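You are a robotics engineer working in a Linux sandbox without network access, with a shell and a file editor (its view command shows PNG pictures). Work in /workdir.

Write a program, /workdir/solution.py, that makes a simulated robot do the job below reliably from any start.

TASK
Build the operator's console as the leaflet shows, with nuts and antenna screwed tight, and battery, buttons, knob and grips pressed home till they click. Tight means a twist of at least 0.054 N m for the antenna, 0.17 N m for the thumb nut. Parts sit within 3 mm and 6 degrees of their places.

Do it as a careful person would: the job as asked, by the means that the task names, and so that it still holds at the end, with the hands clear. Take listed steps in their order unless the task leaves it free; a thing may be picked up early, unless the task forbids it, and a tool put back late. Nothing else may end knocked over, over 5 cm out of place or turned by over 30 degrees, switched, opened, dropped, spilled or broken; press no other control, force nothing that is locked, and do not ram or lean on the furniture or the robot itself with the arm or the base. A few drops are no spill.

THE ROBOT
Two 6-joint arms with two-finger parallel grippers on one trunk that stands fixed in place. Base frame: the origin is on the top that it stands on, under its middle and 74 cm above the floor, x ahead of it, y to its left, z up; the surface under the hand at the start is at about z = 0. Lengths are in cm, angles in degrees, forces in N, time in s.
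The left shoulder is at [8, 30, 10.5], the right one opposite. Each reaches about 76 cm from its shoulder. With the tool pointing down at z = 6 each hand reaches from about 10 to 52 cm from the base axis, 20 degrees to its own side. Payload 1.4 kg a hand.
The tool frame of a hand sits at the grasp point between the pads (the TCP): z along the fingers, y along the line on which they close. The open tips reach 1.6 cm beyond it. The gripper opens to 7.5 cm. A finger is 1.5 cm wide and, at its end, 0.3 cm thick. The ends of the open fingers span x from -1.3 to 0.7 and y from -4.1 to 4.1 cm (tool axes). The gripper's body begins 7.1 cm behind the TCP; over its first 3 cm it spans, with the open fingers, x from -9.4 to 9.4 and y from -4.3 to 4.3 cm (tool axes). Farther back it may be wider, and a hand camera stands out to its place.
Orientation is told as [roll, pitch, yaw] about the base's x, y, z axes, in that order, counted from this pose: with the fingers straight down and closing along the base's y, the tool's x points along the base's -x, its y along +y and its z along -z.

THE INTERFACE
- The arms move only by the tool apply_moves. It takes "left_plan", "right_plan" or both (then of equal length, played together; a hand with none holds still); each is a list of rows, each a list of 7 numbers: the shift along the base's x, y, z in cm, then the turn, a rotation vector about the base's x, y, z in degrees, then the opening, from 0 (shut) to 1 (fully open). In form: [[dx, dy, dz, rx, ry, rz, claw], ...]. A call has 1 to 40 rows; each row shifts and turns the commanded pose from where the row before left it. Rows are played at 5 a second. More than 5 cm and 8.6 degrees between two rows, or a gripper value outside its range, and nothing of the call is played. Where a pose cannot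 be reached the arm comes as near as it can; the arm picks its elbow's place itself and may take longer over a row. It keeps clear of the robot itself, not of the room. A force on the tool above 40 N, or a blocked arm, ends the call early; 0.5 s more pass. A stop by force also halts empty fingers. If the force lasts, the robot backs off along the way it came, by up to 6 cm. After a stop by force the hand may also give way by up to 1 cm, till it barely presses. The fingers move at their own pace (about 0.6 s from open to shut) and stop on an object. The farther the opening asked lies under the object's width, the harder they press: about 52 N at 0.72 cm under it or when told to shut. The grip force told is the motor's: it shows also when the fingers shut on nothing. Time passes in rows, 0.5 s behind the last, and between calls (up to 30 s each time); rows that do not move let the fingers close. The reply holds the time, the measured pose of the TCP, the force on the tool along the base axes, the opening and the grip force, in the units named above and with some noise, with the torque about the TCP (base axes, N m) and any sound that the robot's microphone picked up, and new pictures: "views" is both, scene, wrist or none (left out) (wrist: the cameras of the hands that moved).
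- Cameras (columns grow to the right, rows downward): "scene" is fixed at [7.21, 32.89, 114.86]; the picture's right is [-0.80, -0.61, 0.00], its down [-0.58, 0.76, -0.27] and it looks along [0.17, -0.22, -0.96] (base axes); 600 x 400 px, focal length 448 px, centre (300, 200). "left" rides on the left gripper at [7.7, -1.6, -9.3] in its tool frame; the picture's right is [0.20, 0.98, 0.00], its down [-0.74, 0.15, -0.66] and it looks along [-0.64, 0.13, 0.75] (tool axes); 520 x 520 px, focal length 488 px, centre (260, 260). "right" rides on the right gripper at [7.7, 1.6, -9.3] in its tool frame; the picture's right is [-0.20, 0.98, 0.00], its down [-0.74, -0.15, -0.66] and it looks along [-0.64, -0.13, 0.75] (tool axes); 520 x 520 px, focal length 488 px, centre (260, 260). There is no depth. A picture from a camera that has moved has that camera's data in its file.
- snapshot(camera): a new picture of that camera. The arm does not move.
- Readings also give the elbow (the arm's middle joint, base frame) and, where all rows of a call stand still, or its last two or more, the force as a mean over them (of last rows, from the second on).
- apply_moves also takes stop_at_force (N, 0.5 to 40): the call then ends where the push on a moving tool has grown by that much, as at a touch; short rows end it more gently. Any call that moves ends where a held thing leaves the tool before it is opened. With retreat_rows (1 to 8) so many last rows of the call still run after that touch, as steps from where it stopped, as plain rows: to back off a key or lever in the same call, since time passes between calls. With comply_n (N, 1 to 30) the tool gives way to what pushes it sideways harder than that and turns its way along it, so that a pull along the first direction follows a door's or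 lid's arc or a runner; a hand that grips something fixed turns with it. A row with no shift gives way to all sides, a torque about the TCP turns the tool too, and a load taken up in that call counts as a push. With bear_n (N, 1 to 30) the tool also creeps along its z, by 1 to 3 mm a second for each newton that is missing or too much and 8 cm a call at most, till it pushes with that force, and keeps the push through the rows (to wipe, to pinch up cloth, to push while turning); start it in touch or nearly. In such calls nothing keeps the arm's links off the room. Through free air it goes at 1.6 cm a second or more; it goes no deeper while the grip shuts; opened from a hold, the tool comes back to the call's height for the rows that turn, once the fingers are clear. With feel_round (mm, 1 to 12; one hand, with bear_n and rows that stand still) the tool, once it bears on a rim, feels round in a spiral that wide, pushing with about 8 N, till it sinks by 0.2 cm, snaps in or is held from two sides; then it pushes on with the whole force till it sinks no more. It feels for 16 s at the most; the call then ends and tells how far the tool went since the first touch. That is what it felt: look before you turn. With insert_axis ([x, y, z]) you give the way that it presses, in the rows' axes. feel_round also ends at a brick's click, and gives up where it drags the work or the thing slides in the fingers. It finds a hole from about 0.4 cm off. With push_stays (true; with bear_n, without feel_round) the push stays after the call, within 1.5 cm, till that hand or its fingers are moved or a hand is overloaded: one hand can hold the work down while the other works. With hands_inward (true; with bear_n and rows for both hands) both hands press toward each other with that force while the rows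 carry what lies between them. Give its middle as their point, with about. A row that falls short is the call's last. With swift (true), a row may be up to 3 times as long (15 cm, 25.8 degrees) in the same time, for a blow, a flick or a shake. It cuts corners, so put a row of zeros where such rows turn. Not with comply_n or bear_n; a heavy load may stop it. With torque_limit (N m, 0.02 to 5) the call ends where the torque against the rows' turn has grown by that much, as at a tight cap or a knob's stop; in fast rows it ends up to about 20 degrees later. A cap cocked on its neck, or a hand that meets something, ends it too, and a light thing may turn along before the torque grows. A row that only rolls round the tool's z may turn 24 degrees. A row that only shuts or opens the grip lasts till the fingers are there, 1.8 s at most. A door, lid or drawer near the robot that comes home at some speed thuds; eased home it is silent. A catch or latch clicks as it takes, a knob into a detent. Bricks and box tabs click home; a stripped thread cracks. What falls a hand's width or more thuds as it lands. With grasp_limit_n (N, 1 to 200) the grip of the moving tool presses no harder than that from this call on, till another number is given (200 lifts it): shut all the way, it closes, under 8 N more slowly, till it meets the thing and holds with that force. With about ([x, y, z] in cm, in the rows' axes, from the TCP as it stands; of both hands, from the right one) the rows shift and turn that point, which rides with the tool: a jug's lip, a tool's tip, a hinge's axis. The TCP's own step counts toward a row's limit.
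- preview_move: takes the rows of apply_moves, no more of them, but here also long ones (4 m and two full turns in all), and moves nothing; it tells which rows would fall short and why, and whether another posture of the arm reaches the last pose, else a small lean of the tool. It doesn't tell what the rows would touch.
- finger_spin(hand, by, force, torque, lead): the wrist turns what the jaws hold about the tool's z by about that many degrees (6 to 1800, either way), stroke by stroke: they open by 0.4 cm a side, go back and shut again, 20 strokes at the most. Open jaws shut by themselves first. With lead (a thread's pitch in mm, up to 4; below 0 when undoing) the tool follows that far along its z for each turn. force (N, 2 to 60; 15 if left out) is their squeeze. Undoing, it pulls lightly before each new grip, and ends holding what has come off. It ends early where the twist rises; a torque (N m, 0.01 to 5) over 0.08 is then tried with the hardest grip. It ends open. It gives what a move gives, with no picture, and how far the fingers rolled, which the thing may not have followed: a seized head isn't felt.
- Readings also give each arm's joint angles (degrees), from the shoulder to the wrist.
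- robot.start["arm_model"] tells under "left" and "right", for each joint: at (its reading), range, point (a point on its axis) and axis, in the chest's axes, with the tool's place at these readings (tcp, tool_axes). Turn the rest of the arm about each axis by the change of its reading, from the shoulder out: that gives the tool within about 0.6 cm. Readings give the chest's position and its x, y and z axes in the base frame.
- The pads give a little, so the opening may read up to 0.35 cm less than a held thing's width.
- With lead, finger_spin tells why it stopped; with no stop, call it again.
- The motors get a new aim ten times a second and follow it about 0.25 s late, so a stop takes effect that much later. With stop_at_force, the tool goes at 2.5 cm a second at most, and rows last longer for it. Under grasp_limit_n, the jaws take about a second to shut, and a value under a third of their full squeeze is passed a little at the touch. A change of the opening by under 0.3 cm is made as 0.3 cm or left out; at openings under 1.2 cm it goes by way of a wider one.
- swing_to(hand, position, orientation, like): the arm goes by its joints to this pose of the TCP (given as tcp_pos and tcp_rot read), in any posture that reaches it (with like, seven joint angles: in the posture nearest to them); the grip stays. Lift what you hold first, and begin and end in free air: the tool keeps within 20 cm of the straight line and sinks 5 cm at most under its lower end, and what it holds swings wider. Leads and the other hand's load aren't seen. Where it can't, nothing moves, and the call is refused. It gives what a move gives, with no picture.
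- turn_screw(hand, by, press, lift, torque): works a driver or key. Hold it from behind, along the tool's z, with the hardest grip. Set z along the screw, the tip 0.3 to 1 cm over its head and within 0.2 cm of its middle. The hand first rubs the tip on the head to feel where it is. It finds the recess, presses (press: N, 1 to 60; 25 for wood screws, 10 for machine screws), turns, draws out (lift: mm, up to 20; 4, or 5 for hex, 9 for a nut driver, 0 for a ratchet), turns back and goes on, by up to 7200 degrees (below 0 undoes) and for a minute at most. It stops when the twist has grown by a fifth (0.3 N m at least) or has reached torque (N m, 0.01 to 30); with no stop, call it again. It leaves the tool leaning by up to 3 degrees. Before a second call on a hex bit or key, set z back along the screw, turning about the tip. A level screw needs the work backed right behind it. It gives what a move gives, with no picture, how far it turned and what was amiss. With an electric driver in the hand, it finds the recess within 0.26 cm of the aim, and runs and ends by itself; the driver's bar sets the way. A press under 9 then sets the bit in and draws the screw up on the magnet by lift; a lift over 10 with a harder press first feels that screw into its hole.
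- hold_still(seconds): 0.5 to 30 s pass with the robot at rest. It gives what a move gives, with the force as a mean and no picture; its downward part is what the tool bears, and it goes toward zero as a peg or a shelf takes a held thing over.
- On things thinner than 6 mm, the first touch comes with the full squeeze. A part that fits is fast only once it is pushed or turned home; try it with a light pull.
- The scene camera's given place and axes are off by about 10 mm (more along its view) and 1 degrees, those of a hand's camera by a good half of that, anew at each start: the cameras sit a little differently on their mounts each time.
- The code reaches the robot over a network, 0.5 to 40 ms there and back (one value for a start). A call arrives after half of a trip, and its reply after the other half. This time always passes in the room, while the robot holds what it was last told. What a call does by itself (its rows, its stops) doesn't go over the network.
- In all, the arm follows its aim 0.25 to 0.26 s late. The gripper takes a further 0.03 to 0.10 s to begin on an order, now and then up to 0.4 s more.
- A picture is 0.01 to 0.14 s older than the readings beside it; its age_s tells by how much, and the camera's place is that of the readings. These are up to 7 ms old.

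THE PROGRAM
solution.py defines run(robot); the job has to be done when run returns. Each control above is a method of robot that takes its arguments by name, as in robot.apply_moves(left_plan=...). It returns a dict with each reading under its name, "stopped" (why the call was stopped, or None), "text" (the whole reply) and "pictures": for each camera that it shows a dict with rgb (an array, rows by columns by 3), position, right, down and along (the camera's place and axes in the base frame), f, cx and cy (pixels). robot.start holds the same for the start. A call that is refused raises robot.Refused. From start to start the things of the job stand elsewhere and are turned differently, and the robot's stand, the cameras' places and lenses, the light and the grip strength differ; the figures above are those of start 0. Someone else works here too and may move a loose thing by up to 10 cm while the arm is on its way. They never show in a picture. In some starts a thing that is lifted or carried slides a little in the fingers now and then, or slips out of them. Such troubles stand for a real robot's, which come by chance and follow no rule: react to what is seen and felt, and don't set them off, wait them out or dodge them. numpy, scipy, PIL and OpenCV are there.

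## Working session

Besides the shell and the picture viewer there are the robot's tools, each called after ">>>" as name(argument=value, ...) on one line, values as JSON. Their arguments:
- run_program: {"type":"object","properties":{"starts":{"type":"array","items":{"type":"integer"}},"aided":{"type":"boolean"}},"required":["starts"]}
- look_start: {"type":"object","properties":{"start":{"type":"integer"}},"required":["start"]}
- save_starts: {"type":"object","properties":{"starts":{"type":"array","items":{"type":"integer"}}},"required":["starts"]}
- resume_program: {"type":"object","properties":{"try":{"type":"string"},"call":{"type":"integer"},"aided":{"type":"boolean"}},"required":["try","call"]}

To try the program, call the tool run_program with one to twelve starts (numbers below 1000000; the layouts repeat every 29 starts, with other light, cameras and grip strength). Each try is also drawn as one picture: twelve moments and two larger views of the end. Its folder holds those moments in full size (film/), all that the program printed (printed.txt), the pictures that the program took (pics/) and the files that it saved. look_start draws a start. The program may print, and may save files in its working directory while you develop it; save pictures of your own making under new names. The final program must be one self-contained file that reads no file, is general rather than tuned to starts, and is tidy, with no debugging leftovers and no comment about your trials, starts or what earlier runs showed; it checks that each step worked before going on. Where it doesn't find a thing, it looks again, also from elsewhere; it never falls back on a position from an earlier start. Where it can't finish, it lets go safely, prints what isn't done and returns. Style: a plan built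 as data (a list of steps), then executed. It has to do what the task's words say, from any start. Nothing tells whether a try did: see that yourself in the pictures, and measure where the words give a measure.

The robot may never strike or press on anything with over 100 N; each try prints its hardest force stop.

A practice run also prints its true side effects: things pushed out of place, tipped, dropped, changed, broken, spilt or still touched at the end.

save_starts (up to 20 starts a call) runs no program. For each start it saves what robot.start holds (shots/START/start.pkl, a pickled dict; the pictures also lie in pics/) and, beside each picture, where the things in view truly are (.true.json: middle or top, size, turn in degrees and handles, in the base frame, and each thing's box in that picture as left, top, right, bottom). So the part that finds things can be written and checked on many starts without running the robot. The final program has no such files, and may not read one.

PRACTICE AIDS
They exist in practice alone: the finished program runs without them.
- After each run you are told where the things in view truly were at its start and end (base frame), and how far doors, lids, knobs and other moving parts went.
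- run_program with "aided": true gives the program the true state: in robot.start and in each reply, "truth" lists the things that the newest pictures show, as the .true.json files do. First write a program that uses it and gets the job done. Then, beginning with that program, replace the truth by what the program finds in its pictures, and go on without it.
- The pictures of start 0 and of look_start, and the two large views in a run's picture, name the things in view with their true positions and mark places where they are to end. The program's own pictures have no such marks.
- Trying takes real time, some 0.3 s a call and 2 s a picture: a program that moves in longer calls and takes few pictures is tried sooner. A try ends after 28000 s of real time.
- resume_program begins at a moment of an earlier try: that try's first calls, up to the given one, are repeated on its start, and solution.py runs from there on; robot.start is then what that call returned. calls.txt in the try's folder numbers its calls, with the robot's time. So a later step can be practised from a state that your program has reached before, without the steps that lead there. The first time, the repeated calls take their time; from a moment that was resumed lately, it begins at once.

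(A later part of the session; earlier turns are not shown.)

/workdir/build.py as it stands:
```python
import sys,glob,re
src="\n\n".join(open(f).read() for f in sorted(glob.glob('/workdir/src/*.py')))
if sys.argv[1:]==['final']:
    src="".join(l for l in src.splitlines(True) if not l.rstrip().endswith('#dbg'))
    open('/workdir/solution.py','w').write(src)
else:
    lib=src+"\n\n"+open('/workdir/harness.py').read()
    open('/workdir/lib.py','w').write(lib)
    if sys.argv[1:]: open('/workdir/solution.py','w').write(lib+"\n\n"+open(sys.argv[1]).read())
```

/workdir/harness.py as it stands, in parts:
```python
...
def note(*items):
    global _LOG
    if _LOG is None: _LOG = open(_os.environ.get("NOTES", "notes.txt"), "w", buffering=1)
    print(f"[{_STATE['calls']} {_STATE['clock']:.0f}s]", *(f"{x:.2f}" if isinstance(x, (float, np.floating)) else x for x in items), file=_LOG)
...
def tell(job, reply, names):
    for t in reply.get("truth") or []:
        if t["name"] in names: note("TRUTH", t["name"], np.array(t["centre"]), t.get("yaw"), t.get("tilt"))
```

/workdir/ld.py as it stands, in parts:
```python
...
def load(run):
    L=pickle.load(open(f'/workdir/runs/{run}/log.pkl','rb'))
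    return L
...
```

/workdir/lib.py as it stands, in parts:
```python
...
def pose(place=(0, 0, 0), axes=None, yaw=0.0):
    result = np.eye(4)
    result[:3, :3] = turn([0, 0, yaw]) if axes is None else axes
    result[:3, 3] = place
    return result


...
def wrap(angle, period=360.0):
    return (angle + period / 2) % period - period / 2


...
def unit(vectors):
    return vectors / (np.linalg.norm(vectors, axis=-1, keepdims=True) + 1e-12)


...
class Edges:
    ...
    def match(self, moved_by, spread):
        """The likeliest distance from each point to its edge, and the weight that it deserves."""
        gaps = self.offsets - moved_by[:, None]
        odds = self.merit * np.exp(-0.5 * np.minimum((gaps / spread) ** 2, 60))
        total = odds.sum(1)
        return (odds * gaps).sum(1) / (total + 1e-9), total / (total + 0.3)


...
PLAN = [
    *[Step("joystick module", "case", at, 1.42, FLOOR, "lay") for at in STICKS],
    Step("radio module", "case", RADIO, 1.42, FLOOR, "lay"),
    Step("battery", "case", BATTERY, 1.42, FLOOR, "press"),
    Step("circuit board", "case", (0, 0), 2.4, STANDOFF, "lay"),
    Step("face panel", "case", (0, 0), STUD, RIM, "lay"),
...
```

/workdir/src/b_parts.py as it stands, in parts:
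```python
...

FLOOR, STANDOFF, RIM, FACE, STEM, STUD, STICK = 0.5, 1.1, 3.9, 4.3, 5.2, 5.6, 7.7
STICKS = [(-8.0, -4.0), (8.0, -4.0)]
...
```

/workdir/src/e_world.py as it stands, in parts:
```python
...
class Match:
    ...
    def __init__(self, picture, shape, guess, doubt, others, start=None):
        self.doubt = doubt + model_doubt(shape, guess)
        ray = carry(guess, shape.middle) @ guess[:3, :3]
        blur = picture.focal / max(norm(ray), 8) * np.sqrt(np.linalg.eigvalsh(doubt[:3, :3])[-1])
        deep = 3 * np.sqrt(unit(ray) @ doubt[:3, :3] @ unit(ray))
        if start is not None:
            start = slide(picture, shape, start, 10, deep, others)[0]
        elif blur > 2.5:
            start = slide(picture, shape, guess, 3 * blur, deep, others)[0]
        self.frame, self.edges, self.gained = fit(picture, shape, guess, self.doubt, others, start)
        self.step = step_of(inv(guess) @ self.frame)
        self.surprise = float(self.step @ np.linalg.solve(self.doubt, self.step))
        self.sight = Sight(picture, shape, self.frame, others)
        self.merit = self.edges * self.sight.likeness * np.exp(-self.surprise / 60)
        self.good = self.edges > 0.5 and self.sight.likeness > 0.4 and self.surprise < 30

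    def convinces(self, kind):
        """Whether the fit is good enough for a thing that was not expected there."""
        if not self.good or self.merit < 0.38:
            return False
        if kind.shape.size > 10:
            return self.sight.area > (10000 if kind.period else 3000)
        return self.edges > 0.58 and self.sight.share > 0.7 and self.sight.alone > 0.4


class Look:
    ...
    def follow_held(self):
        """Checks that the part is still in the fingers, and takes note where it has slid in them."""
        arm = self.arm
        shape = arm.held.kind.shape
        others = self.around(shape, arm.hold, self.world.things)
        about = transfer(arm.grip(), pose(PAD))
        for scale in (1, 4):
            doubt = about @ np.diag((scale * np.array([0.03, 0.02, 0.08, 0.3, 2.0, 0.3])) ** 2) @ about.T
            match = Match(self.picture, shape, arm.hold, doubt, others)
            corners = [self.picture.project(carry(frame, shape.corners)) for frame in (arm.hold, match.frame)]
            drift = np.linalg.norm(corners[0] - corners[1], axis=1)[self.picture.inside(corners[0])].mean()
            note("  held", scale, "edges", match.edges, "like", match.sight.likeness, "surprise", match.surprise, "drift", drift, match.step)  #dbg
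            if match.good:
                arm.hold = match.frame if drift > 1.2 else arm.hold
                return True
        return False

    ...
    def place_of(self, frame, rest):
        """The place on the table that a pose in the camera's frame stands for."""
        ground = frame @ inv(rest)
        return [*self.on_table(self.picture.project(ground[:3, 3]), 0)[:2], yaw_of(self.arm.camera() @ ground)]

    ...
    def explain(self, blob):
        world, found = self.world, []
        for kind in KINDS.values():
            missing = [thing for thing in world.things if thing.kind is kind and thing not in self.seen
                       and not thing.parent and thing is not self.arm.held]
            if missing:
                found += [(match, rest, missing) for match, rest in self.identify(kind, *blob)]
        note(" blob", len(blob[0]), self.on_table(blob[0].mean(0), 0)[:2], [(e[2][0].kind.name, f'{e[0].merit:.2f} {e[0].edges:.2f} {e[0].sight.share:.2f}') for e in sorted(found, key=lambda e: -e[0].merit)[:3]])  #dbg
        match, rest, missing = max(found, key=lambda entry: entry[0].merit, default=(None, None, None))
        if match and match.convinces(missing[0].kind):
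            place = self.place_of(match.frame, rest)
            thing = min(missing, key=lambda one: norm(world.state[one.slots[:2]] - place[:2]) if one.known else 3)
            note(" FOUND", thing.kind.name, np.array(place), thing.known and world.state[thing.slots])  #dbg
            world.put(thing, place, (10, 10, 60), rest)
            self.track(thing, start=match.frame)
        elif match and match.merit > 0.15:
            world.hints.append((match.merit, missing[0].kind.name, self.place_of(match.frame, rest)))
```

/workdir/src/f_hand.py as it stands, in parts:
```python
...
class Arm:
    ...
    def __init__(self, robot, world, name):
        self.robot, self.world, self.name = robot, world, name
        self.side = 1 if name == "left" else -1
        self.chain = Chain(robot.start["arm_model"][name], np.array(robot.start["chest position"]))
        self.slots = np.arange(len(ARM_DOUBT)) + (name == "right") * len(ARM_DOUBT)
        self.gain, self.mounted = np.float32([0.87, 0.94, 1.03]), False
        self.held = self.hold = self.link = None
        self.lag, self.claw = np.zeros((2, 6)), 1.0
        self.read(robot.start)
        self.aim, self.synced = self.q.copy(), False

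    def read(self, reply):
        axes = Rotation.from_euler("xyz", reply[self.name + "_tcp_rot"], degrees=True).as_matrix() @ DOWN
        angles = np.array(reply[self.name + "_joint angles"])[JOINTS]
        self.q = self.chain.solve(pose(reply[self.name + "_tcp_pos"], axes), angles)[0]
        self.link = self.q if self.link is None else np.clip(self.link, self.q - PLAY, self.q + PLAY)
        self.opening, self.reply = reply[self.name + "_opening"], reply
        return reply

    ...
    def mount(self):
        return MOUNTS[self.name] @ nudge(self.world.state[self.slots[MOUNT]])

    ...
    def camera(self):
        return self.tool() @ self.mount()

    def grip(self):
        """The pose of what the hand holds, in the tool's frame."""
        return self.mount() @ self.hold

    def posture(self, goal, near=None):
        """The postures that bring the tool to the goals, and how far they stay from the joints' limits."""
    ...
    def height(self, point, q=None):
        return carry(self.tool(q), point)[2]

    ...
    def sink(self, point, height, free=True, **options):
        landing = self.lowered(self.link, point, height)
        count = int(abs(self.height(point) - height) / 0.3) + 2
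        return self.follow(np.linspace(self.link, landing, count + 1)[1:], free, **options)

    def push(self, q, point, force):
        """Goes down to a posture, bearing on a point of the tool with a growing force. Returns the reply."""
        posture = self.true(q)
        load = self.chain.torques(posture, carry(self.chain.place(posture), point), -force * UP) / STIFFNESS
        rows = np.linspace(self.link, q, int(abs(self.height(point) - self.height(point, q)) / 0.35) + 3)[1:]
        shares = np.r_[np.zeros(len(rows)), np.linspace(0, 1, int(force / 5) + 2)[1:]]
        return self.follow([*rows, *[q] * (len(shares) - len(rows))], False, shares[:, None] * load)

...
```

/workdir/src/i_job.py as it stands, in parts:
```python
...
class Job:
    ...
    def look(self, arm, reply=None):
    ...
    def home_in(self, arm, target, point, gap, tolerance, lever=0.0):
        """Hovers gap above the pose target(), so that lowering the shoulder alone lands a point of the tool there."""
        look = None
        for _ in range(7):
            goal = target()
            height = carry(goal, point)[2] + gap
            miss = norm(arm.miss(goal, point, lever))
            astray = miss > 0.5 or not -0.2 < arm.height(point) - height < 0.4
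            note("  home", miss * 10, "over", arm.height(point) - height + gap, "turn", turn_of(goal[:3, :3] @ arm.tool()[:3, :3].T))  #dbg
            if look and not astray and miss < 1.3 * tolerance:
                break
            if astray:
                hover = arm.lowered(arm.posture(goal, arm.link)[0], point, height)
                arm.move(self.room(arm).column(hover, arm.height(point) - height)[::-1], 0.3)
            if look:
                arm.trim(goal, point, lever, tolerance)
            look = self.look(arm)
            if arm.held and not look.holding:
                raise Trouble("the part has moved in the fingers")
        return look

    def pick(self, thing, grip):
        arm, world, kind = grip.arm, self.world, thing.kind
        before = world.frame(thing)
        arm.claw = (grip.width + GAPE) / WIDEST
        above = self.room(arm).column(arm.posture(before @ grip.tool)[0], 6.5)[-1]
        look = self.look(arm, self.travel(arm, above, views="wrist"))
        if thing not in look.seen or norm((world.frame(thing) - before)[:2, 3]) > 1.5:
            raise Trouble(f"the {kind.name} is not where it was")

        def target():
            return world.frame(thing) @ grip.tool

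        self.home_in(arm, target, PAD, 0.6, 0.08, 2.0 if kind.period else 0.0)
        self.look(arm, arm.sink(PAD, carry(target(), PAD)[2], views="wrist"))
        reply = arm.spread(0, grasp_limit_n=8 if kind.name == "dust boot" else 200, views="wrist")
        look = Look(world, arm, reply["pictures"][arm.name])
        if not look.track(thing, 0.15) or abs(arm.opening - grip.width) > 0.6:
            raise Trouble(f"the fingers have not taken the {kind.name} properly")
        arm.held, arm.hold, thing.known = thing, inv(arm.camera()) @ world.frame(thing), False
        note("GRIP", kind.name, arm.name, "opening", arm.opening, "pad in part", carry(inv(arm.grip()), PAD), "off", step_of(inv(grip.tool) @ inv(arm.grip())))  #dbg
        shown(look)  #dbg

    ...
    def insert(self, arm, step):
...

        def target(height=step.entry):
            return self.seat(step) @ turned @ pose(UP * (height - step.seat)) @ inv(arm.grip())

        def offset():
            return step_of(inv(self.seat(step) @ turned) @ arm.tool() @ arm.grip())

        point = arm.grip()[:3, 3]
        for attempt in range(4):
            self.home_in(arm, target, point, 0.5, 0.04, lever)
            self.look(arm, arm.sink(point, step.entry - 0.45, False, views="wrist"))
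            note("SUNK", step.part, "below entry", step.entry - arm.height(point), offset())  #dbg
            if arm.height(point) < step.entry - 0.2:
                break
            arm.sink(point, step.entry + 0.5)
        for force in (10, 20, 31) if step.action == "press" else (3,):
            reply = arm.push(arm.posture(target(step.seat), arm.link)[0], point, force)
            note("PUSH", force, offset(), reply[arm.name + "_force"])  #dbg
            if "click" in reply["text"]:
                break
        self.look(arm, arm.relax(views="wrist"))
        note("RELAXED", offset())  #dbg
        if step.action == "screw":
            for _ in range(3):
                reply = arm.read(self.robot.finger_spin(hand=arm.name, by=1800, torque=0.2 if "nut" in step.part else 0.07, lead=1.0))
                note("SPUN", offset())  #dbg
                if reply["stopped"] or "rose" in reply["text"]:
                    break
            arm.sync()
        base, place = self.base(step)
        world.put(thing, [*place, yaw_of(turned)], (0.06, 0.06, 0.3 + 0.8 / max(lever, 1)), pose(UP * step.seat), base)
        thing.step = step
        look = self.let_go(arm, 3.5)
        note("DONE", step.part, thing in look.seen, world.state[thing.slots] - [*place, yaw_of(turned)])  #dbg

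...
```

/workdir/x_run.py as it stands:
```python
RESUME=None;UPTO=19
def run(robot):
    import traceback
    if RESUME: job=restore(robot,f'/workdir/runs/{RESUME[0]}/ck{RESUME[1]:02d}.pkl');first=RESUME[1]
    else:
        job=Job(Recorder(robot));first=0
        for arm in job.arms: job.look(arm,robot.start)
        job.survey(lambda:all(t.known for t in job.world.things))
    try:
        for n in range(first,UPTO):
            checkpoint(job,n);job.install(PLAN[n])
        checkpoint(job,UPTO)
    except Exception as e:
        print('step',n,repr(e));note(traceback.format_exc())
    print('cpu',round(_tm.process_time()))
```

```bash
cd /workdir && python - <<'E'
def sub(p,a,b):
    s=open(p).read();assert a in s,(p,a);open(p,'w').write(s.replace(a,b))
sub('src/f_hand.py',"return self.mount() @ self.hold","return self.mount() @ pose(self.felt) @ self.hold")
sub('src/f_hand.py',"self.held = self.hold = self.link = None","self.held = self.hold = self.felt = self.link = None")
sub('src/i_job.py',"        note(\"GRIP\"","        arm.felt = np.zeros(3)\n        note(\"GRIP\"")
sub('src/i_job.py',"not -0.2 < arm.height(point) - height < 0.4","not -0.4 < arm.height(point) - height < 0.45")
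sub('src/i_job.py',"""        for attempt in range(4):
            self.home_in(arm, target, point, 0.5, 0.04, lever)
            self.look(arm, arm.sink(point, step.entry - 0.45, False, views="wrist"))
            note("SUNK", step.part, "below entry", step.entry - arm.height(point), offset())  #dbg
            if arm.height(point) < step.entry - 0.2:
                break
            arm.sink(point, step.entry + 0.5)
""","""        for attempt in range(5):
            point = arm.grip()[:3, 3]
            self.home_in(arm, target, point, 0.6, 0.05, lever)
            arm.sink(point, step.entry - 0.3, False)
            reply = arm.push(arm.posture(target(step.entry - min(depth, 1.0)), arm.link)[0], point, 2, views="wrist")
            self.look(arm, reply)
            under = step.entry - arm.height(point)
            note("SUNK", step.part, "below entry", under, offset())  #dbg
            tell(self, reply, [step.part])  #dbg
            if under > 0.55 * min(depth, 1.0):
                break
            ray = unit(arm.hold[:3, 3])
            arm.felt += ray * under / (arm.camera()[2, :3] @ ray)
            arm.sink(point, step.entry + 0.6)
""")
sub('src/i_job.py',"""            note("PUSH", force, offset(), reply[arm.name + "_force"])  #dbg
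""","""            note("PUSH", force, offset(), reply[arm.name + "_force"])  #dbg
            tell(self, reply, [step.part])  #dbg
""")
sub('src/i_job.py',"""        note("DONE",""","""        tell(self, arm.reply, [step.part])  #dbg
        note("DONE",""")
sub('src/f_hand.py',"def push(self, q, point, force):","def push(self, q, point, force, **options):")
sub('src/f_hand.py',"False, shares[:, None] * load)","False, shares[:, None] * load, **options)")
sub('src/e_world.py',"""            if match.good:
                arm.hold""","""            if match.edges > 0.5 and match.sight.likeness > 0.2 and match.surprise < 30:
                arm.hold""")
sub('src/e_world.py',"""        if match and match.convinces(missing[0].kind):
            place = self.place_of(match.frame, rest)
""","""        if not match:
            return
        kind, place = missing[0].kind, self.place_of(match.frame, rest)
        rival = max((entry[0].merit for entry in found if entry[2][0].kind is not kind), default=0)
        askew = kind.name == "leaflet" and abs(wrap(place[2] + 90)) > 30
        if match.convinces(kind) and match.merit > 1.25 * rival and not askew:
""")
sub('src/e_world.py',"""        elif match and match.merit > 0.15:
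            world.hints.append((match.merit, missing[0].kind.name, self.place_of(match.frame, rest)))""","""        elif match.merit > 0.15:
            world.hints.append((match.merit, kind.name, place))""")
s=open('src/h_plan.py').read().replace("1.42","POCKET");open('src/h_plan.py','w').write(s)
sub('src/b_parts.py',"FLOOR, STANDOFF, RIM, FACE, STEM, STUD, STICK = 0.5, 1.1,","FLOOR, STANDOFF, POCKET, RIM, FACE, STEM, STUD, STICK = 0.5, 1.1, 1.48,")
sub('harness.py',"""        if t["name"] in names: note("TRUTH", t["name"], np.array(t["centre"]), t.get("yaw"), t.get("tilt"))""","""        if t["name"] in names and t["foot_top_z"][0] > 0.2: note("TRUTH", t["name"], np.array(t["centre"]), t.get("yaw"), "tilt", t.get("tilt"), "foot", t["foot_top_z"])""")
E
python build.py x_run.py
```

```text
(no output)
```

>>> run_program(starts=[0,1,3], aided=true)

```text
start 0: the program ran to its end; ended at 351 s after 228 calls; force stops 0; side effects: console nut1 is still touched; picture: runs/013_start0/film.png
truly, at the start (base frame, cm): circuit board middle [48.1, -9.4, 2.1], turned -73.0 degrees; face panel middle [47.7, 41.0, 1.0], turned -90.0 degrees; radio module middle [17.2, -5.1, 2.3], turned 30.0 degrees; joystick module middle [48.4, 11.2, 3.6], turned 26.0 degrees; dust boot middle [30.9, 40.1, 1.0], turned 146.0 degrees; joystick module middle [26.7, -15.0, 3.6], turned -139.0 degrees; dust boot middle [24.0, -35.3, 1.0], turned -17.0 degrees; battery middle [45.8, 3.3, 1.2], turned 7.0 degrees; antenna middle [39.6, -35.9, 3.1], turned -120.0 degrees; ball grip middle [31.5, 55.7, 1.4], turned -33.0 degrees; thumb nut middle [13.8, 39.5, 0.8], turned -20.0 degrees; ball grip middle [18.8, -29.1, 1.4], turned -98.0 degrees; thumb nut middle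 [15.3, 4.2, 0.8], turned -105.0 degrees; green button middle [45.6, -41.1, 0.7], turned -24.0 degrees; yellow button middle [15.1, 34.9, 0.7], turned -12.0 degrees; blue button middle [53.6, 8.9, 0.7], turned 172.0 degrees
truly, at the end (base frame, cm): circuit board middle [31.5, 8.0, 3.3], turned -90.0 degrees; face panel middle [31.5, 8.0, 5.0], turned -90.0 degrees; joystick module middle [27.5, 16.0, 4.3], turned -90.0 degrees; dust boot middle [30.9, 40.1, 1.0], turned 146.0 degrees; joystick module middle [27.5, 0.0, 4.3], turned -179.0 degrees; dust boot middle [24.0, -35.3, 1.0], turned -17.0 degrees; antenna middle [39.6, -35.9, 3.1], turned -120.0 degrees; ball grip middle [31.5, 55.7, 1.4], turned -33.0 degrees; thumb nut middle [13.8, 39.5, 0.8], turned -20.0 degrees; ball grip middle [18.8, -29.1, 1.4], turned -98.0 degrees; thumb nut middle [15.5, 4.0, 0.8], turned -101.0 degrees; green button middle [45.6, -41.1, 0.7], turned -24.0 degrees; yellow button middle [15.1, 34.9, 0.7], turned -12.0 degrees; blue button middle [53.6, 8.9, 0.7], turned 172.0 degrees; white button middle [25.3, 37.3, 0.7], turned -151.0 degrees; dial knob middle [24.6, 28.8, 0.9], turned 161.0 degrees
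step 6 Trouble('no luck')
cpu 42

start 1: the program ran to its end; ended at 222 s after 133 calls; force stops 0; side effects: console battery is still touched; picture: runs/013_start1/film.png
truly, at the start (base frame, cm): circuit board middle [33.3, -39.6, 2.1], turned -67.0 degrees; face panel middle [44.3, 20.6, 1.0], turned -85.0 degrees; radio module middle [43.6, -11.7, 2.3], turned -140.0 degrees; joystick module middle [31.0, 15.0, 3.6], turned 50.0 degrees; dust boot middle [14.8, -17.2, 1.0], turned -149.0 degrees; joystick module middle [12.3, -10.6, 3.6], turned -162.0 degrees; dust boot middle [50.7, -18.8, 1.0], turned 156.0 degrees; battery middle [19.3, 14.8, 1.2], turned 48.0 degrees; antenna middle [50.6, -42.2, 3.1], turned -110.0 degrees; ball grip middle [14.3, 26.8, 1.4], turned -102.0 degrees; thumb nut middle [32.1, 30.8, 0.8], turned -39.0 degrees; ball grip middle [35.3, -56.2, 1.4], turned 130.0 degrees; thumb nut middle [12.5, -48.7, 0.8], turned -42.0 degrees; green button middle [51.7, -61.2, 0.7], turned -153.0 degrees; yellow button middle [31.0, 20.3, 0.7], turned 178.0 degrees; blue button middle [19.6, -43.3, 0.7], turned -123.0 degrees
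truly, at the end (base frame, cm): circuit board middle [33.3, -39.6, 2.1], turned -67.0 degrees; face panel middle [44.3, 20.6, 1.0], turned -85.0 degrees; radio module middle [35.9, -19.8, 3.0], turned -90.0 degrees; joystick module middle [27.5, -20.0, 4.3], turned -180.0 degrees; dust boot middle [14.8, -17.2, 1.0], turned -149.0 degrees; joystick module middle [27.5, -4.0, 4.3], turned -180.0 degrees; dust boot middle [50.7, -18.8, 1.0], turned 156.0 degrees; battery middle [19.4, 14.7, 1.2], turned 49.0 degrees; antenna middle [50.6, -42.2, 3.1], turned -110.0 degrees; ball grip middle [14.3, 26.8, 1.4], turned -102.0 degrees; thumb nut middle [32.1, 30.8, 0.8], turned -39.0 degrees; ball grip middle [35.3, -56.2, 1.4], turned 130.0 degrees; thumb nut middle [12.5, -48.7, 0.8], turned -42.0 degrees; green button middle [51.7, -61.2, 0.7], turned -153.0 degrees; blue button middle [19.6, -43.3, 0.7], turned -123.0 degrees; white button middle [29.3, 3.8, 0.7], turned -96.0 degrees
step 3 Trouble('no luck')
cpu 32

start 3: the program ran to its end; ended at 178 s after 104 calls; force stops 0; side effects: console stick0 is still touched; picture: runs/013_start3/film.png
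truly, at the start (base frame, cm): circuit board middle [47.7, -34.7, 2.1], turned -102.0 degrees; face panel middle [57.4, 24.9, 1.0], turned 19.0 degrees; radio module middle [45.8, -9.6, 2.3], turned 56.0 degrees; joystick module middle [30.3, 18.0, 3.6], turned 24.0 degrees; dust boot middle [49.9, -2.4, 1.0], turned 6.0 degrees; joystick module middle [12.4, -49.5, 3.6], turned 110.0 degrees; dust boot middle [16.7, -17.3, 1.0], turned -115.0 degrees; battery middle [10.5, 2.3, 1.2], turned -177.0 degrees; antenna middle [42.1, -49.1, 3.1], turned -115.0 degrees; ball grip middle [22.7, 21.8, 1.4], turned -12.0 degrees; thumb nut middle [17.5, -6.1, 0.8], turned -4.0 degrees; ball grip middle [44.9, -58.5, 1.4], turned 9.0 degrees; thumb nut middle [53.0, -22.7, 0.8], turned 166.0 degrees; yellow button middle [44.9, 1.9, 0.7], turned 97.0 degrees; blue button middle [29.7, -38.8, 0.7], turned 28.0 degrees; white button middle [36.6, 10.8, 0.7], turned 41.0 degrees
truly, at the end (base frame, cm): circuit board middle [47.7, -34.7, 2.1], turned -102.0 degrees; face panel middle [57.4, 24.9, 1.0], turned 19.0 degrees; radio module middle [45.8, -9.6, 2.3], turned 56.0 degrees; joystick module middle [19.9, 2.0, 3.6], turned -120.0 degrees; dust boot middle [49.9, -2.4, 1.0], turned 6.0 degrees; joystick module middle [27.5, -4.0, 4.3], turned 180.0 degrees; dust boot middle [16.7, -17.3, 1.0], turned -115.0 degrees; battery middle [10.5, 2.3, 1.2], turned -177.0 degrees; antenna middle [42.1, -49.1, 3.1], turned -115.0 degrees; ball grip middle [22.7, 21.8, 1.4], turned -12.0 degrees; thumb nut middle [17.5, -6.1, 0.8], turned -4.0 degrees; ball grip middle [44.9, -58.5, 1.4], turned 9.0 degrees; thumb nut middle [53.0, -22.7, 0.8], turned 166.0 degrees; green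 button middle [14.7, -30.9, 0.7], turned -49.0 degrees; yellow button middle [44.9, 1.9, 0.7], turned 97.0 degrees; blue button middle [29.7, -38.8, 0.7], turned 28.0 degrees
step 1 Trouble('no luck')
cpu 25
```

```bash
cd /workdir && cat > nt.sh <<'E'
#!/bin/bash
# nt.sh RUN [pattern] : condensed notes
grep -E "${2:-PLAN|GRIP|SUNK|PUSH|TRUTH|SPUN|DONE|TROUBLE|TEXT|STOPPED|Error}" runs/$1/notes.txt | sed 's/  */ /g; s/\[ /[/g' | cut -c1-${W:-170}
E
chmod +x nt.sh; ./nt.sh 013_start0
```

```text
[21 59s] PLAN joystick module 7.53 left [47.55 11.15] lean [-0. -0.] None
[29 74s] GRIP joystick module left opening 3.30 pad in part [0.1 -0.03 1.66] off [-0.1 -0.03 0.19 -0.21 -0.19 -0.15]
[36 85s] SUNK joystick module below entry 0.99 [-0.03 0.01 0.02 -0.59 1.25 -0.11]
[36 85s] TRUTH joystick module [27.5 16. 4.3] -91.00 tilt 0 foot [0.7, 7.9]
[37 86s] PUSH 3 [0. -0.01 0.03 -0.01 0.03 -0.36] [1.2, -2.8, 3.6]
[37 86s] TRUTH joystick module [27.5 16.1 4.3] -91.00 tilt 1 foot [0.7, 8.0]
[40 90s] TRUTH joystick module [27.5 16. 4.3] -90.00 tilt 0 foot [0.7, 7.9]
[40 90s] DONE joystick module True [0. -0. -0.02]
[40 90s] PLAN joystick module 5.49 right [25.92 -15.14] lean [-0. -0.] None
[49 106s] GRIP joystick module right opening 3.30 pad in part [-0.01 0.02 1.87] off [-0.02 0.02 -0.02 0.35 -0.11 -0.44]
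[58 116s] SUNK joystick module below entry 1.01 [0.06 0.07 -0.02 0.36 -0.13 -0.39]
[58 116s] TRUTH joystick module [27.5 16. 4.3] -90.00 tilt 0 foot [0.7, 7.9]
[58 116s] TRUTH joystick module [27.5 -0.1 4.3] 180.00 tilt 1 foot [0.7, 7.9]
[59 118s] PUSH 3 [0.02 0.06 -0.02 0.15 -0.05 0.17] [-1.7, -3.0, 2.2]
[59 118s] TRUTH joystick module [27.5 16. 4.3] -90.00 tilt 0 foot [0.7, 7.9]
[59 118s] TRUTH joystick module [27.5 0. 4.3] -179.00 tilt 0 foot [0.7, 7.9]
[62 121s] TRUTH joystick module [27.5 16. 4.3] -90.00 tilt 0 foot [0.7, 7.9]
[62 121s] TRUTH joystick module [27.5 0. 4.3] -179.00 tilt 0 foot [0.7, 7.9]
[62 121s] DONE joystick module True [-0. 0. 0.59]
[62 121s] PLAN radio module 6.83 left [16.27 -5.24] lean [-0. -0.] None
[74 141s] GRIP radio module left opening 2.71 pad in part [0.09 -0.01 1.6 ] off [0.09 0.02 0.2 0.78 -0.2 0.46]
[96 171s] SUNK radio module below entry 0.91 [-0.06 -0.02 0.07 -0.14 0.38 -0.17]
[96 171s] TRUTH radio module [35.9 0.2 3. ] 90.00 tilt 0 foot [0.7, 5.3]
[97 172s] PUSH 3 [-0.07 -0.01 0.02 0.04 0.17 0.13] [-1.5, 2.1, 2.6]
[97 172s] TRUTH radio module [35.9 0.2 3. ] 90.00 tilt 0 foot [0.7, 5.3]
[100 176s] TRUTH radio module [35.9 0.2 3. ] 90.00 tilt 0 foot [0.7, 5.3]
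[100 176s] DONE radio module True [0.08 0.06 0.1 ]
[100 176s] PLAN battery 10.87 left [45.04 3.21] lean [8. -0.] None
[111 190s] GRIP battery left opening 2.71 pad in part [-0.13 -0.04 1.87] off [0.12 -0.04 -0.04 -0.12 0.29 0.36]
[116 198s] SUNK battery below entry 1.01 [0.22 0.06 -0.03 0.18 -0.26 -0.14]
[116 198s] TRUTH battery [35.7 16. 2. ] -90.00 tilt 1 foot [0.8, 3.3]
[117 200s] PUSH 10 [0.12 -0.03 -0.15 -0.04 -0.22 -0.2 ] [0.0, -2.1, 11.3]
[117 200s] TRUTH battery [35.7 16. 2. ] -91.00 tilt 1 foot [0.8, 3.2]
[118 202s] PUSH 20 [0.15 -0.06 -0.17 -0.17 -0.45 0.16] [-0.1, -1.8, 9.5]
[118 202s] TRUTH battery [35.7 16. 2. ] -90.00 tilt 0 foot [0.8, 3.2]
[119 204s] TEXT apply_moves ['heard: snap']
[119 204s] PUSH 31 [0.22 -0.14 -0.37 -0.45 -0.62 -0.32] [0.6, -0.8, 20.6]
[119 204s] TRUTH battery [35.7 16. 1.9] -91.00 tilt 0 foot [0.7, 3.1]
[122 208s] TRUTH battery [35.7 16. 1.9] -91.00 tilt 0 foot [0.7, 3.1]
[122 208s] DONE battery True [0.07 0.02 -0.79]
[122 208s] PLAN circuit board 5.39 right [47.36 -9.56] lean [8. -0.] None
[133 224s] GRIP circuit board right opening 2.33 pad in part [0.01 0.02 1.2 ] off [-0.02 -0.02 0.05 -0.52 0.31 0.29]
[148 245s] SUNK circuit board below entry 1.25 [0.04 0.03 0.05 -0.14 0.11 -0.62]
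[148 245s] TRUTH circuit board [31.5 8. 3.3] -90.00 tilt 1 foot [1.2, 5.5]
[149 246s] PUSH 3 [0.04 0.03 -0.12 0.05 -0.12 -0.18] [-3.3, -5.1, 1.7]
[149 246s] TRUTH circuit board [31.5 8. 3.3] -90.00 tilt 0 foot [1.2, 5.4]
[152 250s] TRUTH circuit board [31.5 8. 3.3] -90.00 tilt 0 foot [1.2, 5.3]
[152 250s] DONE circuit board True [0.03 0.01 -0.03]
[152 250s] PLAN face panel 2.86 left [46.75 40.88] lean [-0. -0.] None
[163 267s] GRIP face panel left opening 2.37 pad in part [-0.08 0.01 1.53] off [0.08 -0. -0.23 -0.54 0.05 -0.21]
[185 296s] SUNK face panel below entry 1.49 [-0.03 -0.05 0.21 -0.2 0.14 0.23]
[185 296s] TRUTH face panel [31.5 8. 5. ] -90.00 tilt 0 foot [4.0, 6.0]
[186 297s] PUSH 3 [-0.01 -0.06 0.17 0.06 -0.24 0.17] [3.8, -3.8, 3.3]
[186 297s] TRUTH face panel [31.5 8. 5. ] -90.00 tilt 0 foot [4.0, 5.9]
[189 301s] TRUTH face panel [31.5 8. 5. ] -90.00 tilt 0 foot [4.0, 5.9]
[189 301s] DONE face panel True [0.01 -0.04 0.12]
[189 301s] PLAN thumb nut 4.35 left [14.46 3.96] lean [-0. -0.] None
[194 308s] TROUBLE the fingers have not taken the thumb nut properly
[194 308s] PLAN thumb nut 4.35 left [14.51 3.95] lean [-0. -0.] None
[201 316s] TROUBLE the fingers have not taken the thumb nut properly
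[201 316s] PLAN thumb nut 4.34 left [14.54 3.95] lean [-0. -0.] None
[214 333s] TROUBLE the fingers have not taken the thumb nut properly
[214 333s] PLAN thumb nut 4.34 left [14.69 3.91] lean [-0. -0.] None
[221 343s] TROUBLE the fingers have not taken the thumb nut properly
[221 343s] PLAN thumb nut 4.35 left [14.68 3.82] lean [-0. -0.] None
[228 351s] TROUBLE the fingers have not taken the thumb nut properly
 checkpoint(job,n);job.install(PLAN[n])
```

```bash
cd /workdir && grep -E "^\[(193|194|201) " runs/013_start0/notes.txt | cut -c1-160; echo; W=130 ./nt.sh 013_start1 "PLAN|GRIP|SUNK|DONE|TROUBLE|TEXT|STOPPED" | head -16; grep -B3 -m1 TROUBLE runs/013_start1/notes.txt | cut -c1-160; echo;  W=130 ./nt.sh 013_start3 "PLAN|GRIP|SUNK|DONE|TROUBLE|TEXT|STOPPED" | head -12; grep -B3 -m1 TROUBLE runs/013_start3/notes.txt | cut -c1-160
```

```text
[193 307s]     late [ 0.    0.43 -0.    0.    0.    0.  ] way [0 1 0 0 0 0]
[193 307s]   track thumb nut 0.00 edges 0.75 like 0.46 surprise 4.31 share 1.00 bare 0.01 [0.13 0.1  0.05] True
[193 307s]  blob 1719 [ 3.27 -1.14] [('dust boot', '0.32 0.45 0.24'), ('antenna', '0.02 0.15 0.23'), ('leaflet', '0.00 0.00 0.03')]
[193 307s]  blob 1270 [  9.84 -12.5 ] [('dust boot', '0.58 0.75 0.22'), ('antenna', '0.03 0.14 0.37'), ('thumb nut', '0.02 0.45 0.25')]
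[193 307s] LOOK left [14.62  3.79  2.18] seen ['thumb nut']
[194 308s]   track thumb nut 0.15 edges 0.67 like 0.36 surprise 1.88 share 0.92 bare 0.02 [ 0.17 -0.03  0.1 ] False
[194 308s] TROUBLE the fingers have not taken the thumb nut properly
[194 308s] PLAN thumb nut 4.35 left [14.51  3.95] lean [-0. -0.] None
[201 316s]   track thumb nut 0.15 edges 0.67 like 0.36 surprise 1.81 share 0.92 bare 0.02 [ 0.13 -0.05  0.09] False
[201 316s] TROUBLE the fingers have not taken the thumb nut properly
[201 316s] PLAN thumb nut 4.34 left [14.54  3.95] lean [-0. -0.] None

[21 69s] PLAN joystick module 5.17 right [10.69 -10.7 ] lean [-0. -0.] None
[30 84s] GRIP joystick module right opening 3.29 pad in part [-0.14 0.02 1.95] off [0.13 0.01 -0.1 -0.44 0.49 -0.73]
[35 90s] SUNK joystick module below entry 0.98 [0.12 -0.04 -0.05 0.02 0.96 0.17]
[39 95s] DONE joystick module True [0.03 0.03 0.06]
[39 95s] PLAN joystick module 8.87 right [29.73 14.74] lean [-16. -0.] None
[54 115s] GRIP joystick module right opening 3.29 pad in part [0.08 0.01 2.21] off [0.03 0.01 -0.37 -0.14 -0.36 -0.26]
[71 140s] SUNK joystick module below entry 1.02 [0.03 -0.06 -0.04 -0.25 -0.21 -0.33]
[75 144s] DONE joystick module True [0.01 0.02 0.21]
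[75 144s] PLAN radio module 6.04 right [42. -12.16] lean [-0. -0.] None
[80 154s] GRIP radio module right opening 3.49 pad in part [-0. -0.15 1.88] off [-0.14 -0. -0.08 -0.13 -0.7 0.41]
[91 170s] SUNK radio module below entry 0.81 [-0.02 -0.12 0.08 -0.63 0.26 0.14]
[95 175s] DONE radio module True [0.01 0.12 -0.04]
[95 175s] PLAN battery 8.75 left [17.93 14.75] lean [-0. -0.] None
[105 189s] TROUBLE the fingers have not taken the battery properly
[105 189s] PLAN battery 9.25 left [17.95 14.67] lean [-0. -0.] None
[112 198s] TROUBLE the fingers have not taken the battery properly
[104 188s]  blob 2314 [13.7  28.37] [('ball grip', '0.35 0.57 0.35')]
[104 188s] LOOK left [18.01 14.65  2.92] seen ['dial knob']
[105 189s]   track battery 0.15 edges 0.67 like 0.33 surprise 6.02 share 0.98 bare 0.01 [ 0.05 -0.09 -0.1 ] False
[105 189s] TROUBLE the fingers have not taken the battery properly

[19 52s] PLAN joystick module 5.24 right [11.3 -49.83] lean [-0. -0.] None
[26 62s] GRIP joystick module right opening 3.30 pad in part [0.04 -0.1 1.91] off [-0.09 0.05 -0.06 0.3 -0.57 0.26]
[49 95s] SUNK joystick module below entry 1.05 [-0.07 -0.1 -0.07 -0.26 0.02 -0.06]
[53 100s] DONE joystick module True [0.02 0.03 0.14]
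[53 100s] PLAN joystick module 11.80 left [29.41 17.89] lean [-0. -0.] [19. 2.]
[63 115s] GRIP joystick module left opening 3.30 pad in part [-0.12 -0.01 1.98] off [0.12 -0.02 -0.13 -0.46 -0.14 0.18]
[69 126s] PLAN joystick module 5.17 right [18.75 2.14] lean [-0. -0.] None
[78 145s] TROUBLE the fingers have not taken the joystick module properly
[78 145s] PLAN joystick module 5.17 right [18.75 2.13] lean [-0. -0.] None
[88 158s] TROUBLE the fingers have not taken the joystick module properly
[88 158s] PLAN joystick module 5.17 right [18.75 2.14] lean [-0. -0.] None
[96 169s] TROUBLE the fingers have not taken the joystick module properly
[77 143s]  blob 3078 [9.46 4.08] []
[77 143s] LOOK right [18.7   2.17  2.86] seen []
[78 145s]   track joystick module 0.15 edges 0.66 like 0.34 surprise 11.66 share 0.99 bare 0.09 [-0.02 -0.12 -0.21] False
[78 145s] TROUBLE the fingers have not taken the joystick module properly
```

```bash
cd /workdir && python - <<'E'
import cv2,numpy as np
ims=[cv2.resize(cv2.imread(f'runs/{r}/looks/{n:04d}.jpg'),None,fx=.5,fy=.5,interpolation=cv2.INTER_AREA) for r,n in (('013_start1',104),('013_start3',77),('013_start0',193),('013_start0',148),('013_start0',185),('013_start0',189))]
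cv2.imwrite('tmp/s.png',np.vstack([np.hstack(ims[:3]),np.hstack(ims[3:])]))
E
```

```text
(no output)
```

View /workdir/tmp/s.png

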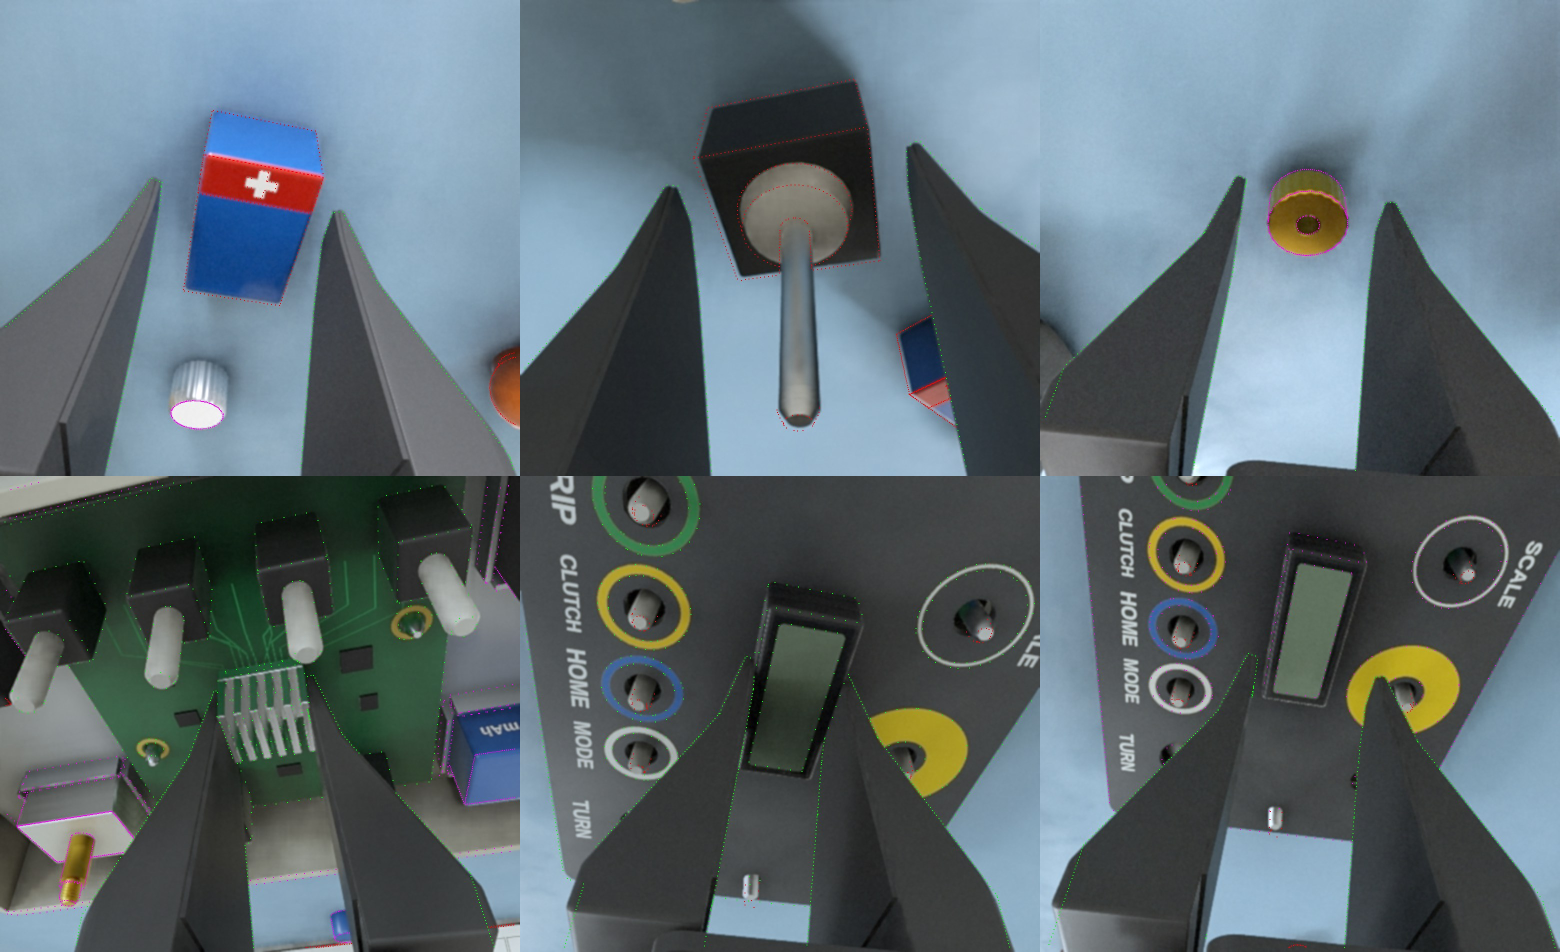

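```bash
cd /workdir && cat > ed.py <<'E'
def sub(p,a,b,n=1):
    p='/workdir/'+p;s=open(p).read();assert s.count(a)>=1,(p,a);assert n==0 or s.count(a)==n,(p,a,s.count(a));open(p,'w').write(s.replace(a,b))
E
python - <<'E'
from ed import sub
sub('src/e_world.py',"self.sight.likeness > 0.4 and","self.sight.likeness > 0.15 and")
sub('src/e_world.py',"if match.edges > 0.5 and match.sight.likeness > 0.2 and match.surprise < 30:","if match.good:")
sub('src/e_world.py',"if not self.good or self.merit < 0.38:","if not self.good or self.merit < 0.38 or self.sight.likeness < 0.4:")
sub('src/i_job.py','if "click" in reply["text"]:','if "snap" in reply["text"] or "click" in reply["text"]:')
E
cat > go.sh <<'E'
#!/bin/bash
# go.sh [RUN k [UPTO]] : build, fresh or resuming
cd /workdir
if [ -n "$1" ] && [ "$1" != "-" ]; then sed -i "1s/.*/RESUME=('$1',$2);UPTO=${3:-19}/" x_run.py; grep "CHECKPOINT $2 " runs/$1/notes.txt; else sed -i "1s/.*/RESUME=None;UPTO=${2:-19}/" x_run.py; fi
python build.py x_run.py && python -m py_compile solution.py
E
chmod +x go.sh; ./go.sh 013_start0 6; sed -n '186,191p' runs/013_start0/calls.txt | cut -c1-120
```

```text
[189 301s] CHECKPOINT 6 call 189
186 297.1 s apply_moves
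187 298.2 s apply_moves
188 299.4 s apply_moves
189 300.7 s apply_moves
190 303.2 s apply_moves
191 305.3 s apply_moves
```

>>> resume_program(try="013_start0", call=189, aided=true)

```text
start 0: the program ran to its end; ended at 828 s after 250 calls; force stops 0; side effects: console key green is still touched; picture: runs/014_start0/film.png
truly, at the start (base frame, cm): circuit board middle [48.1, -9.4, 2.1], turned -73.0 degrees; face panel middle [47.7, 41.0, 1.0], turned -90.0 degrees; radio module middle [17.2, -5.1, 2.3], turned 30.0 degrees; joystick module middle [48.4, 11.2, 3.6], turned 26.0 degrees; dust boot middle [30.9, 40.1, 1.0], turned 146.0 degrees; joystick module middle [26.7, -15.0, 3.6], turned -139.0 degrees; dust boot middle [24.0, -35.3, 1.0], turned -17.0 degrees; battery middle [45.8, 3.3, 1.2], turned 7.0 degrees; antenna middle [39.6, -35.9, 3.1], turned -120.0 degrees; ball grip middle [31.5, 55.7, 1.4], turned -33.0 degrees; thumb nut middle [13.8, 39.5, 0.8], turned -20.0 degrees; ball grip middle [18.8, -29.1, 1.4], turned -98.0 degrees; thumb nut middle [15.3, 4.2, 0.8], turned -105.0 degrees; green button middle [45.6, -41.1, 0.7], turned -24.0 degrees; yellow button middle [15.1, 34.9, 0.7], turned -12.0 degrees; blue button middle [53.6, 8.9, 0.7], turned 172.0 degrees
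truly, at the end (base frame, cm): circuit board middle [31.5, 8.0, 3.3], turned -90.0 degrees; face panel middle [31.5, 8.0, 5.0], turned -90.0 degrees; radio module middle [36.1, 0.2, 3.8], turned 44.0 degrees; joystick module middle [27.5, 16.0, 4.3], turned -90.0 degrees; dust boot middle [30.9, 40.1, 1.0], turned 146.0 degrees; joystick module middle [27.5, 0.0, 4.3], turned -179.0 degrees; dust boot middle [24.0, -35.3, 1.0], turned -17.0 degrees; antenna middle [36.1, 0.2, 8.7], turned -73.0 degrees; ball grip middle [31.5, 55.7, 1.4], turned -33.0 degrees; thumb nut middle [32.2, -2.8, 5.7], turned -160.0 degrees; thumb nut middle [32.1, 18.8, 5.7], turned -109.0 degrees; green button middle [26.3, 12.4, 7.2], turned -152.0 degrees; blue button middle [53.6, 8.9, 0.7], turned 172.0 degrees; white button middle [25.3, 37.3, 0.7], turned -151.0 degrees; stop button middle [37.9, -26.2, 1.2], turned 1.0 degrees; console case middle [31.5, 8.0, 2.7], turned -90.0 degrees
step 9 Trouble('the part has moved in the fingers')
cpu 24
```

```bash
cd /workdir && W=260 ./nt.sh 014_start0 | grep -v "TRUTH thumb nut \[32.1 18.8" ; python - <<'E'
import pickle
f=open('/workdir/runs/014_start0/log.pkl','rb');seen=set()
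while True:
    try: name,k,r=pickle.load(f)
    except EOFError: break
    for t in r.get('truth') or []:
        if t['name'] not in seen: seen.add(t['name']);print(t['name'],t['size'],end='; ')
E
```

```text
[189 0s] PLAN thumb nut 4.35 left [14.46 3.96] lean [-0. -0.] None
[194 308s] GRIP thumb nut left opening 2.06 pad in part [-0.11 -0.1 1.1 ] off [-0.15 0.03 -0.05 -0.55 0.25 -0.96]
[204 321s] SUNK thumb nut below entry 0.62 [-0.02 0.03 0.57 -0.35 0.09 0.06]
[205 323s] PUSH 3 [-0.03 0.04 0.47 -0.31 0.11 0.07] [0.4, 0.4, 10.1]
[207 391s] TEXT finger_spin ['fingers rolled: 335.0', 'strokes: 5', 'stopped: the grip shut on nothing']
[207 391s] SPUN [0.05 -0.12 1.56 -9.18 -1.84 167.29]
[210 394s] DONE thumb nut False [0. 0. 0.]
[210 394s] PLAN thumb nut 5.44 left [13.01 39.16] lean [-0. -0.] None
[222 411s] GRIP thumb nut left opening 2.06 pad in part [0.1 -0.03 0.91] off [-0.1 0.02 0.14 -0.1 -0.04 2.54]
[236 432s] SUNK thumb nut below entry 0.67 [-0.02 0. 0.58 -1.69 -2.55 -0.11]
[236 432s] TRUTH thumb nut [32.1 -2.8 5.7] 71.00 tilt 0 foot [5.0, 6.5]
[237 433s] PUSH 3 [-0.02 -0.02 0.62 -0.56 0.42 -0.54] [2.0, -3.4, 4.4]
[237 433s] TRUTH thumb nut [32.1 -2.8 5.8] 73.00 tilt 0 foot [5.0, 6.5]
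[239 496s] TEXT finger_spin ['fingers rolled: 231.0', 'strokes: 4']
[239 496s] SPUN [-1.61 -0.46 0.2 17.61 -9.89 145.11]
[240 526s] TEXT finger_spin ['fingers rolled: 32.0', 'strokes: 3', 'stopped: the arm has no room for the strokes']
[240 526s] SPUN [-0.22 0.02 -0.11 13.5 -13.77 147.38]
[243 529s] TRUTH thumb nut [32.2 -2.8 5.7] -160.00 tilt 0 foot [4.9, 6.4]
[243 529s] DONE thumb nut False [0. 0. 0.]
[243 529s] PLAN antenna 4.01 right [38.85 -36.33] lean [-0. -0.] None
[254 549s] GRIP antenna right opening 1.26 pad in part [-0.06 -0.02 1.1 ] off [-0.09 -0.01 0.1 -0.17 1.84 -2.39]
[283 593s] SUNK antenna below entry -0.02 [-0.41 0.33 0.82 1.95 0.63 0.3 ]
[283 593s] TRUTH antenna [36.2 0.5 8.4] 136.00 tilt 2 foot [5.3, 11.5]
[320 641s] SUNK antenna below entry 0.04 [-0.11 -0.36 0.76 0.57 -0.07 0.39]
[320 641s] TRUTH antenna [35.8 0. 8.4] 136.00 tilt 0 foot [5.3, 11.5]
[361 692s] SUNK antenna below entry 0.03 [0.25 -0.14 0.79 1.06 -0.5 0.05]
[361 692s] TRUTH antenna [36.1 -0.2 8.4] 136.00 tilt 0 foot [5.3, 11.5]
[383 720s] SUNK antenna below entry 0.41 [-0.1 -0.16 0.39 0.46 0.53 0.31]
[383 720s] TRUTH antenna [35.9 0.1 7.9] 136.00 tilt 1 foot [4.8, 11.0]
[405 749s] SUNK antenna below entry -0.72 [-0.16 0.25 1.51 2.28 0.39 0.07]
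[405 749s] TRUTH antenna [35.9 0.5 8.7] 135.00 tilt 2 foot [5.6, 11.8]
[407 752s] PUSH 3 [-0.52 0.11 0.79 1.48 1.1 0.34] [-2.6, -3.0, 5.3]
[407 752s] TRUTH antenna [36. 0.4 8.7] 136.00 tilt 2 foot [5.5, 11.8]
[409 785s] TEXT finger_spin ['fingers rolled: 203.0', 'strokes: 5', 'stopped: the arm has no room for the strokes']
[409 785s] SPUN [-0.38 0.14 -0.51 -2.36 -3.29 143.56]
[412 788s] TRUTH antenna [36.1 0.1 8.7] -73.00 tilt 0 foot [5.6, 11.8]
[412 788s] DONE antenna False [0. 0. 0.]
[412 788s] PLAN green button 7.53 right [45.05 -41.52] lean [-0. -0.] None
[438 822s] GRIP green button right opening 1.64 pad in part [0.07 0.03 0.74] off [-0.07 -0.03 0.26 -0.45 -0.09 0.28]
[439 828s] TROUBLE the part has moved in the fingers
 checkpoint(job,n);job.install(PLAN[n])
circuit board [10.4, 12.2, 4.1]; face panel [25.0, 15.0, 1.9]; radio module [3.6, 2.8, 4.6]; joystick module [3.4, 3.4, 7.2]; dust boot [3.4, 3.4, 1.9]; battery [4.4, 2.8, 2.4]; antenna [1.4, 1.4, 6.2]; ball grip [2.7, 2.7, 2.7]; thumb nut [2.2, 2.2, 1.5]; green button [1.8, 1.8, 1.4]; yellow button [1.8, 1.8, 1.4]; blue button [1.8, 1.8, 1.4]; white button [1.8, 1.8, 1.4]; 
```

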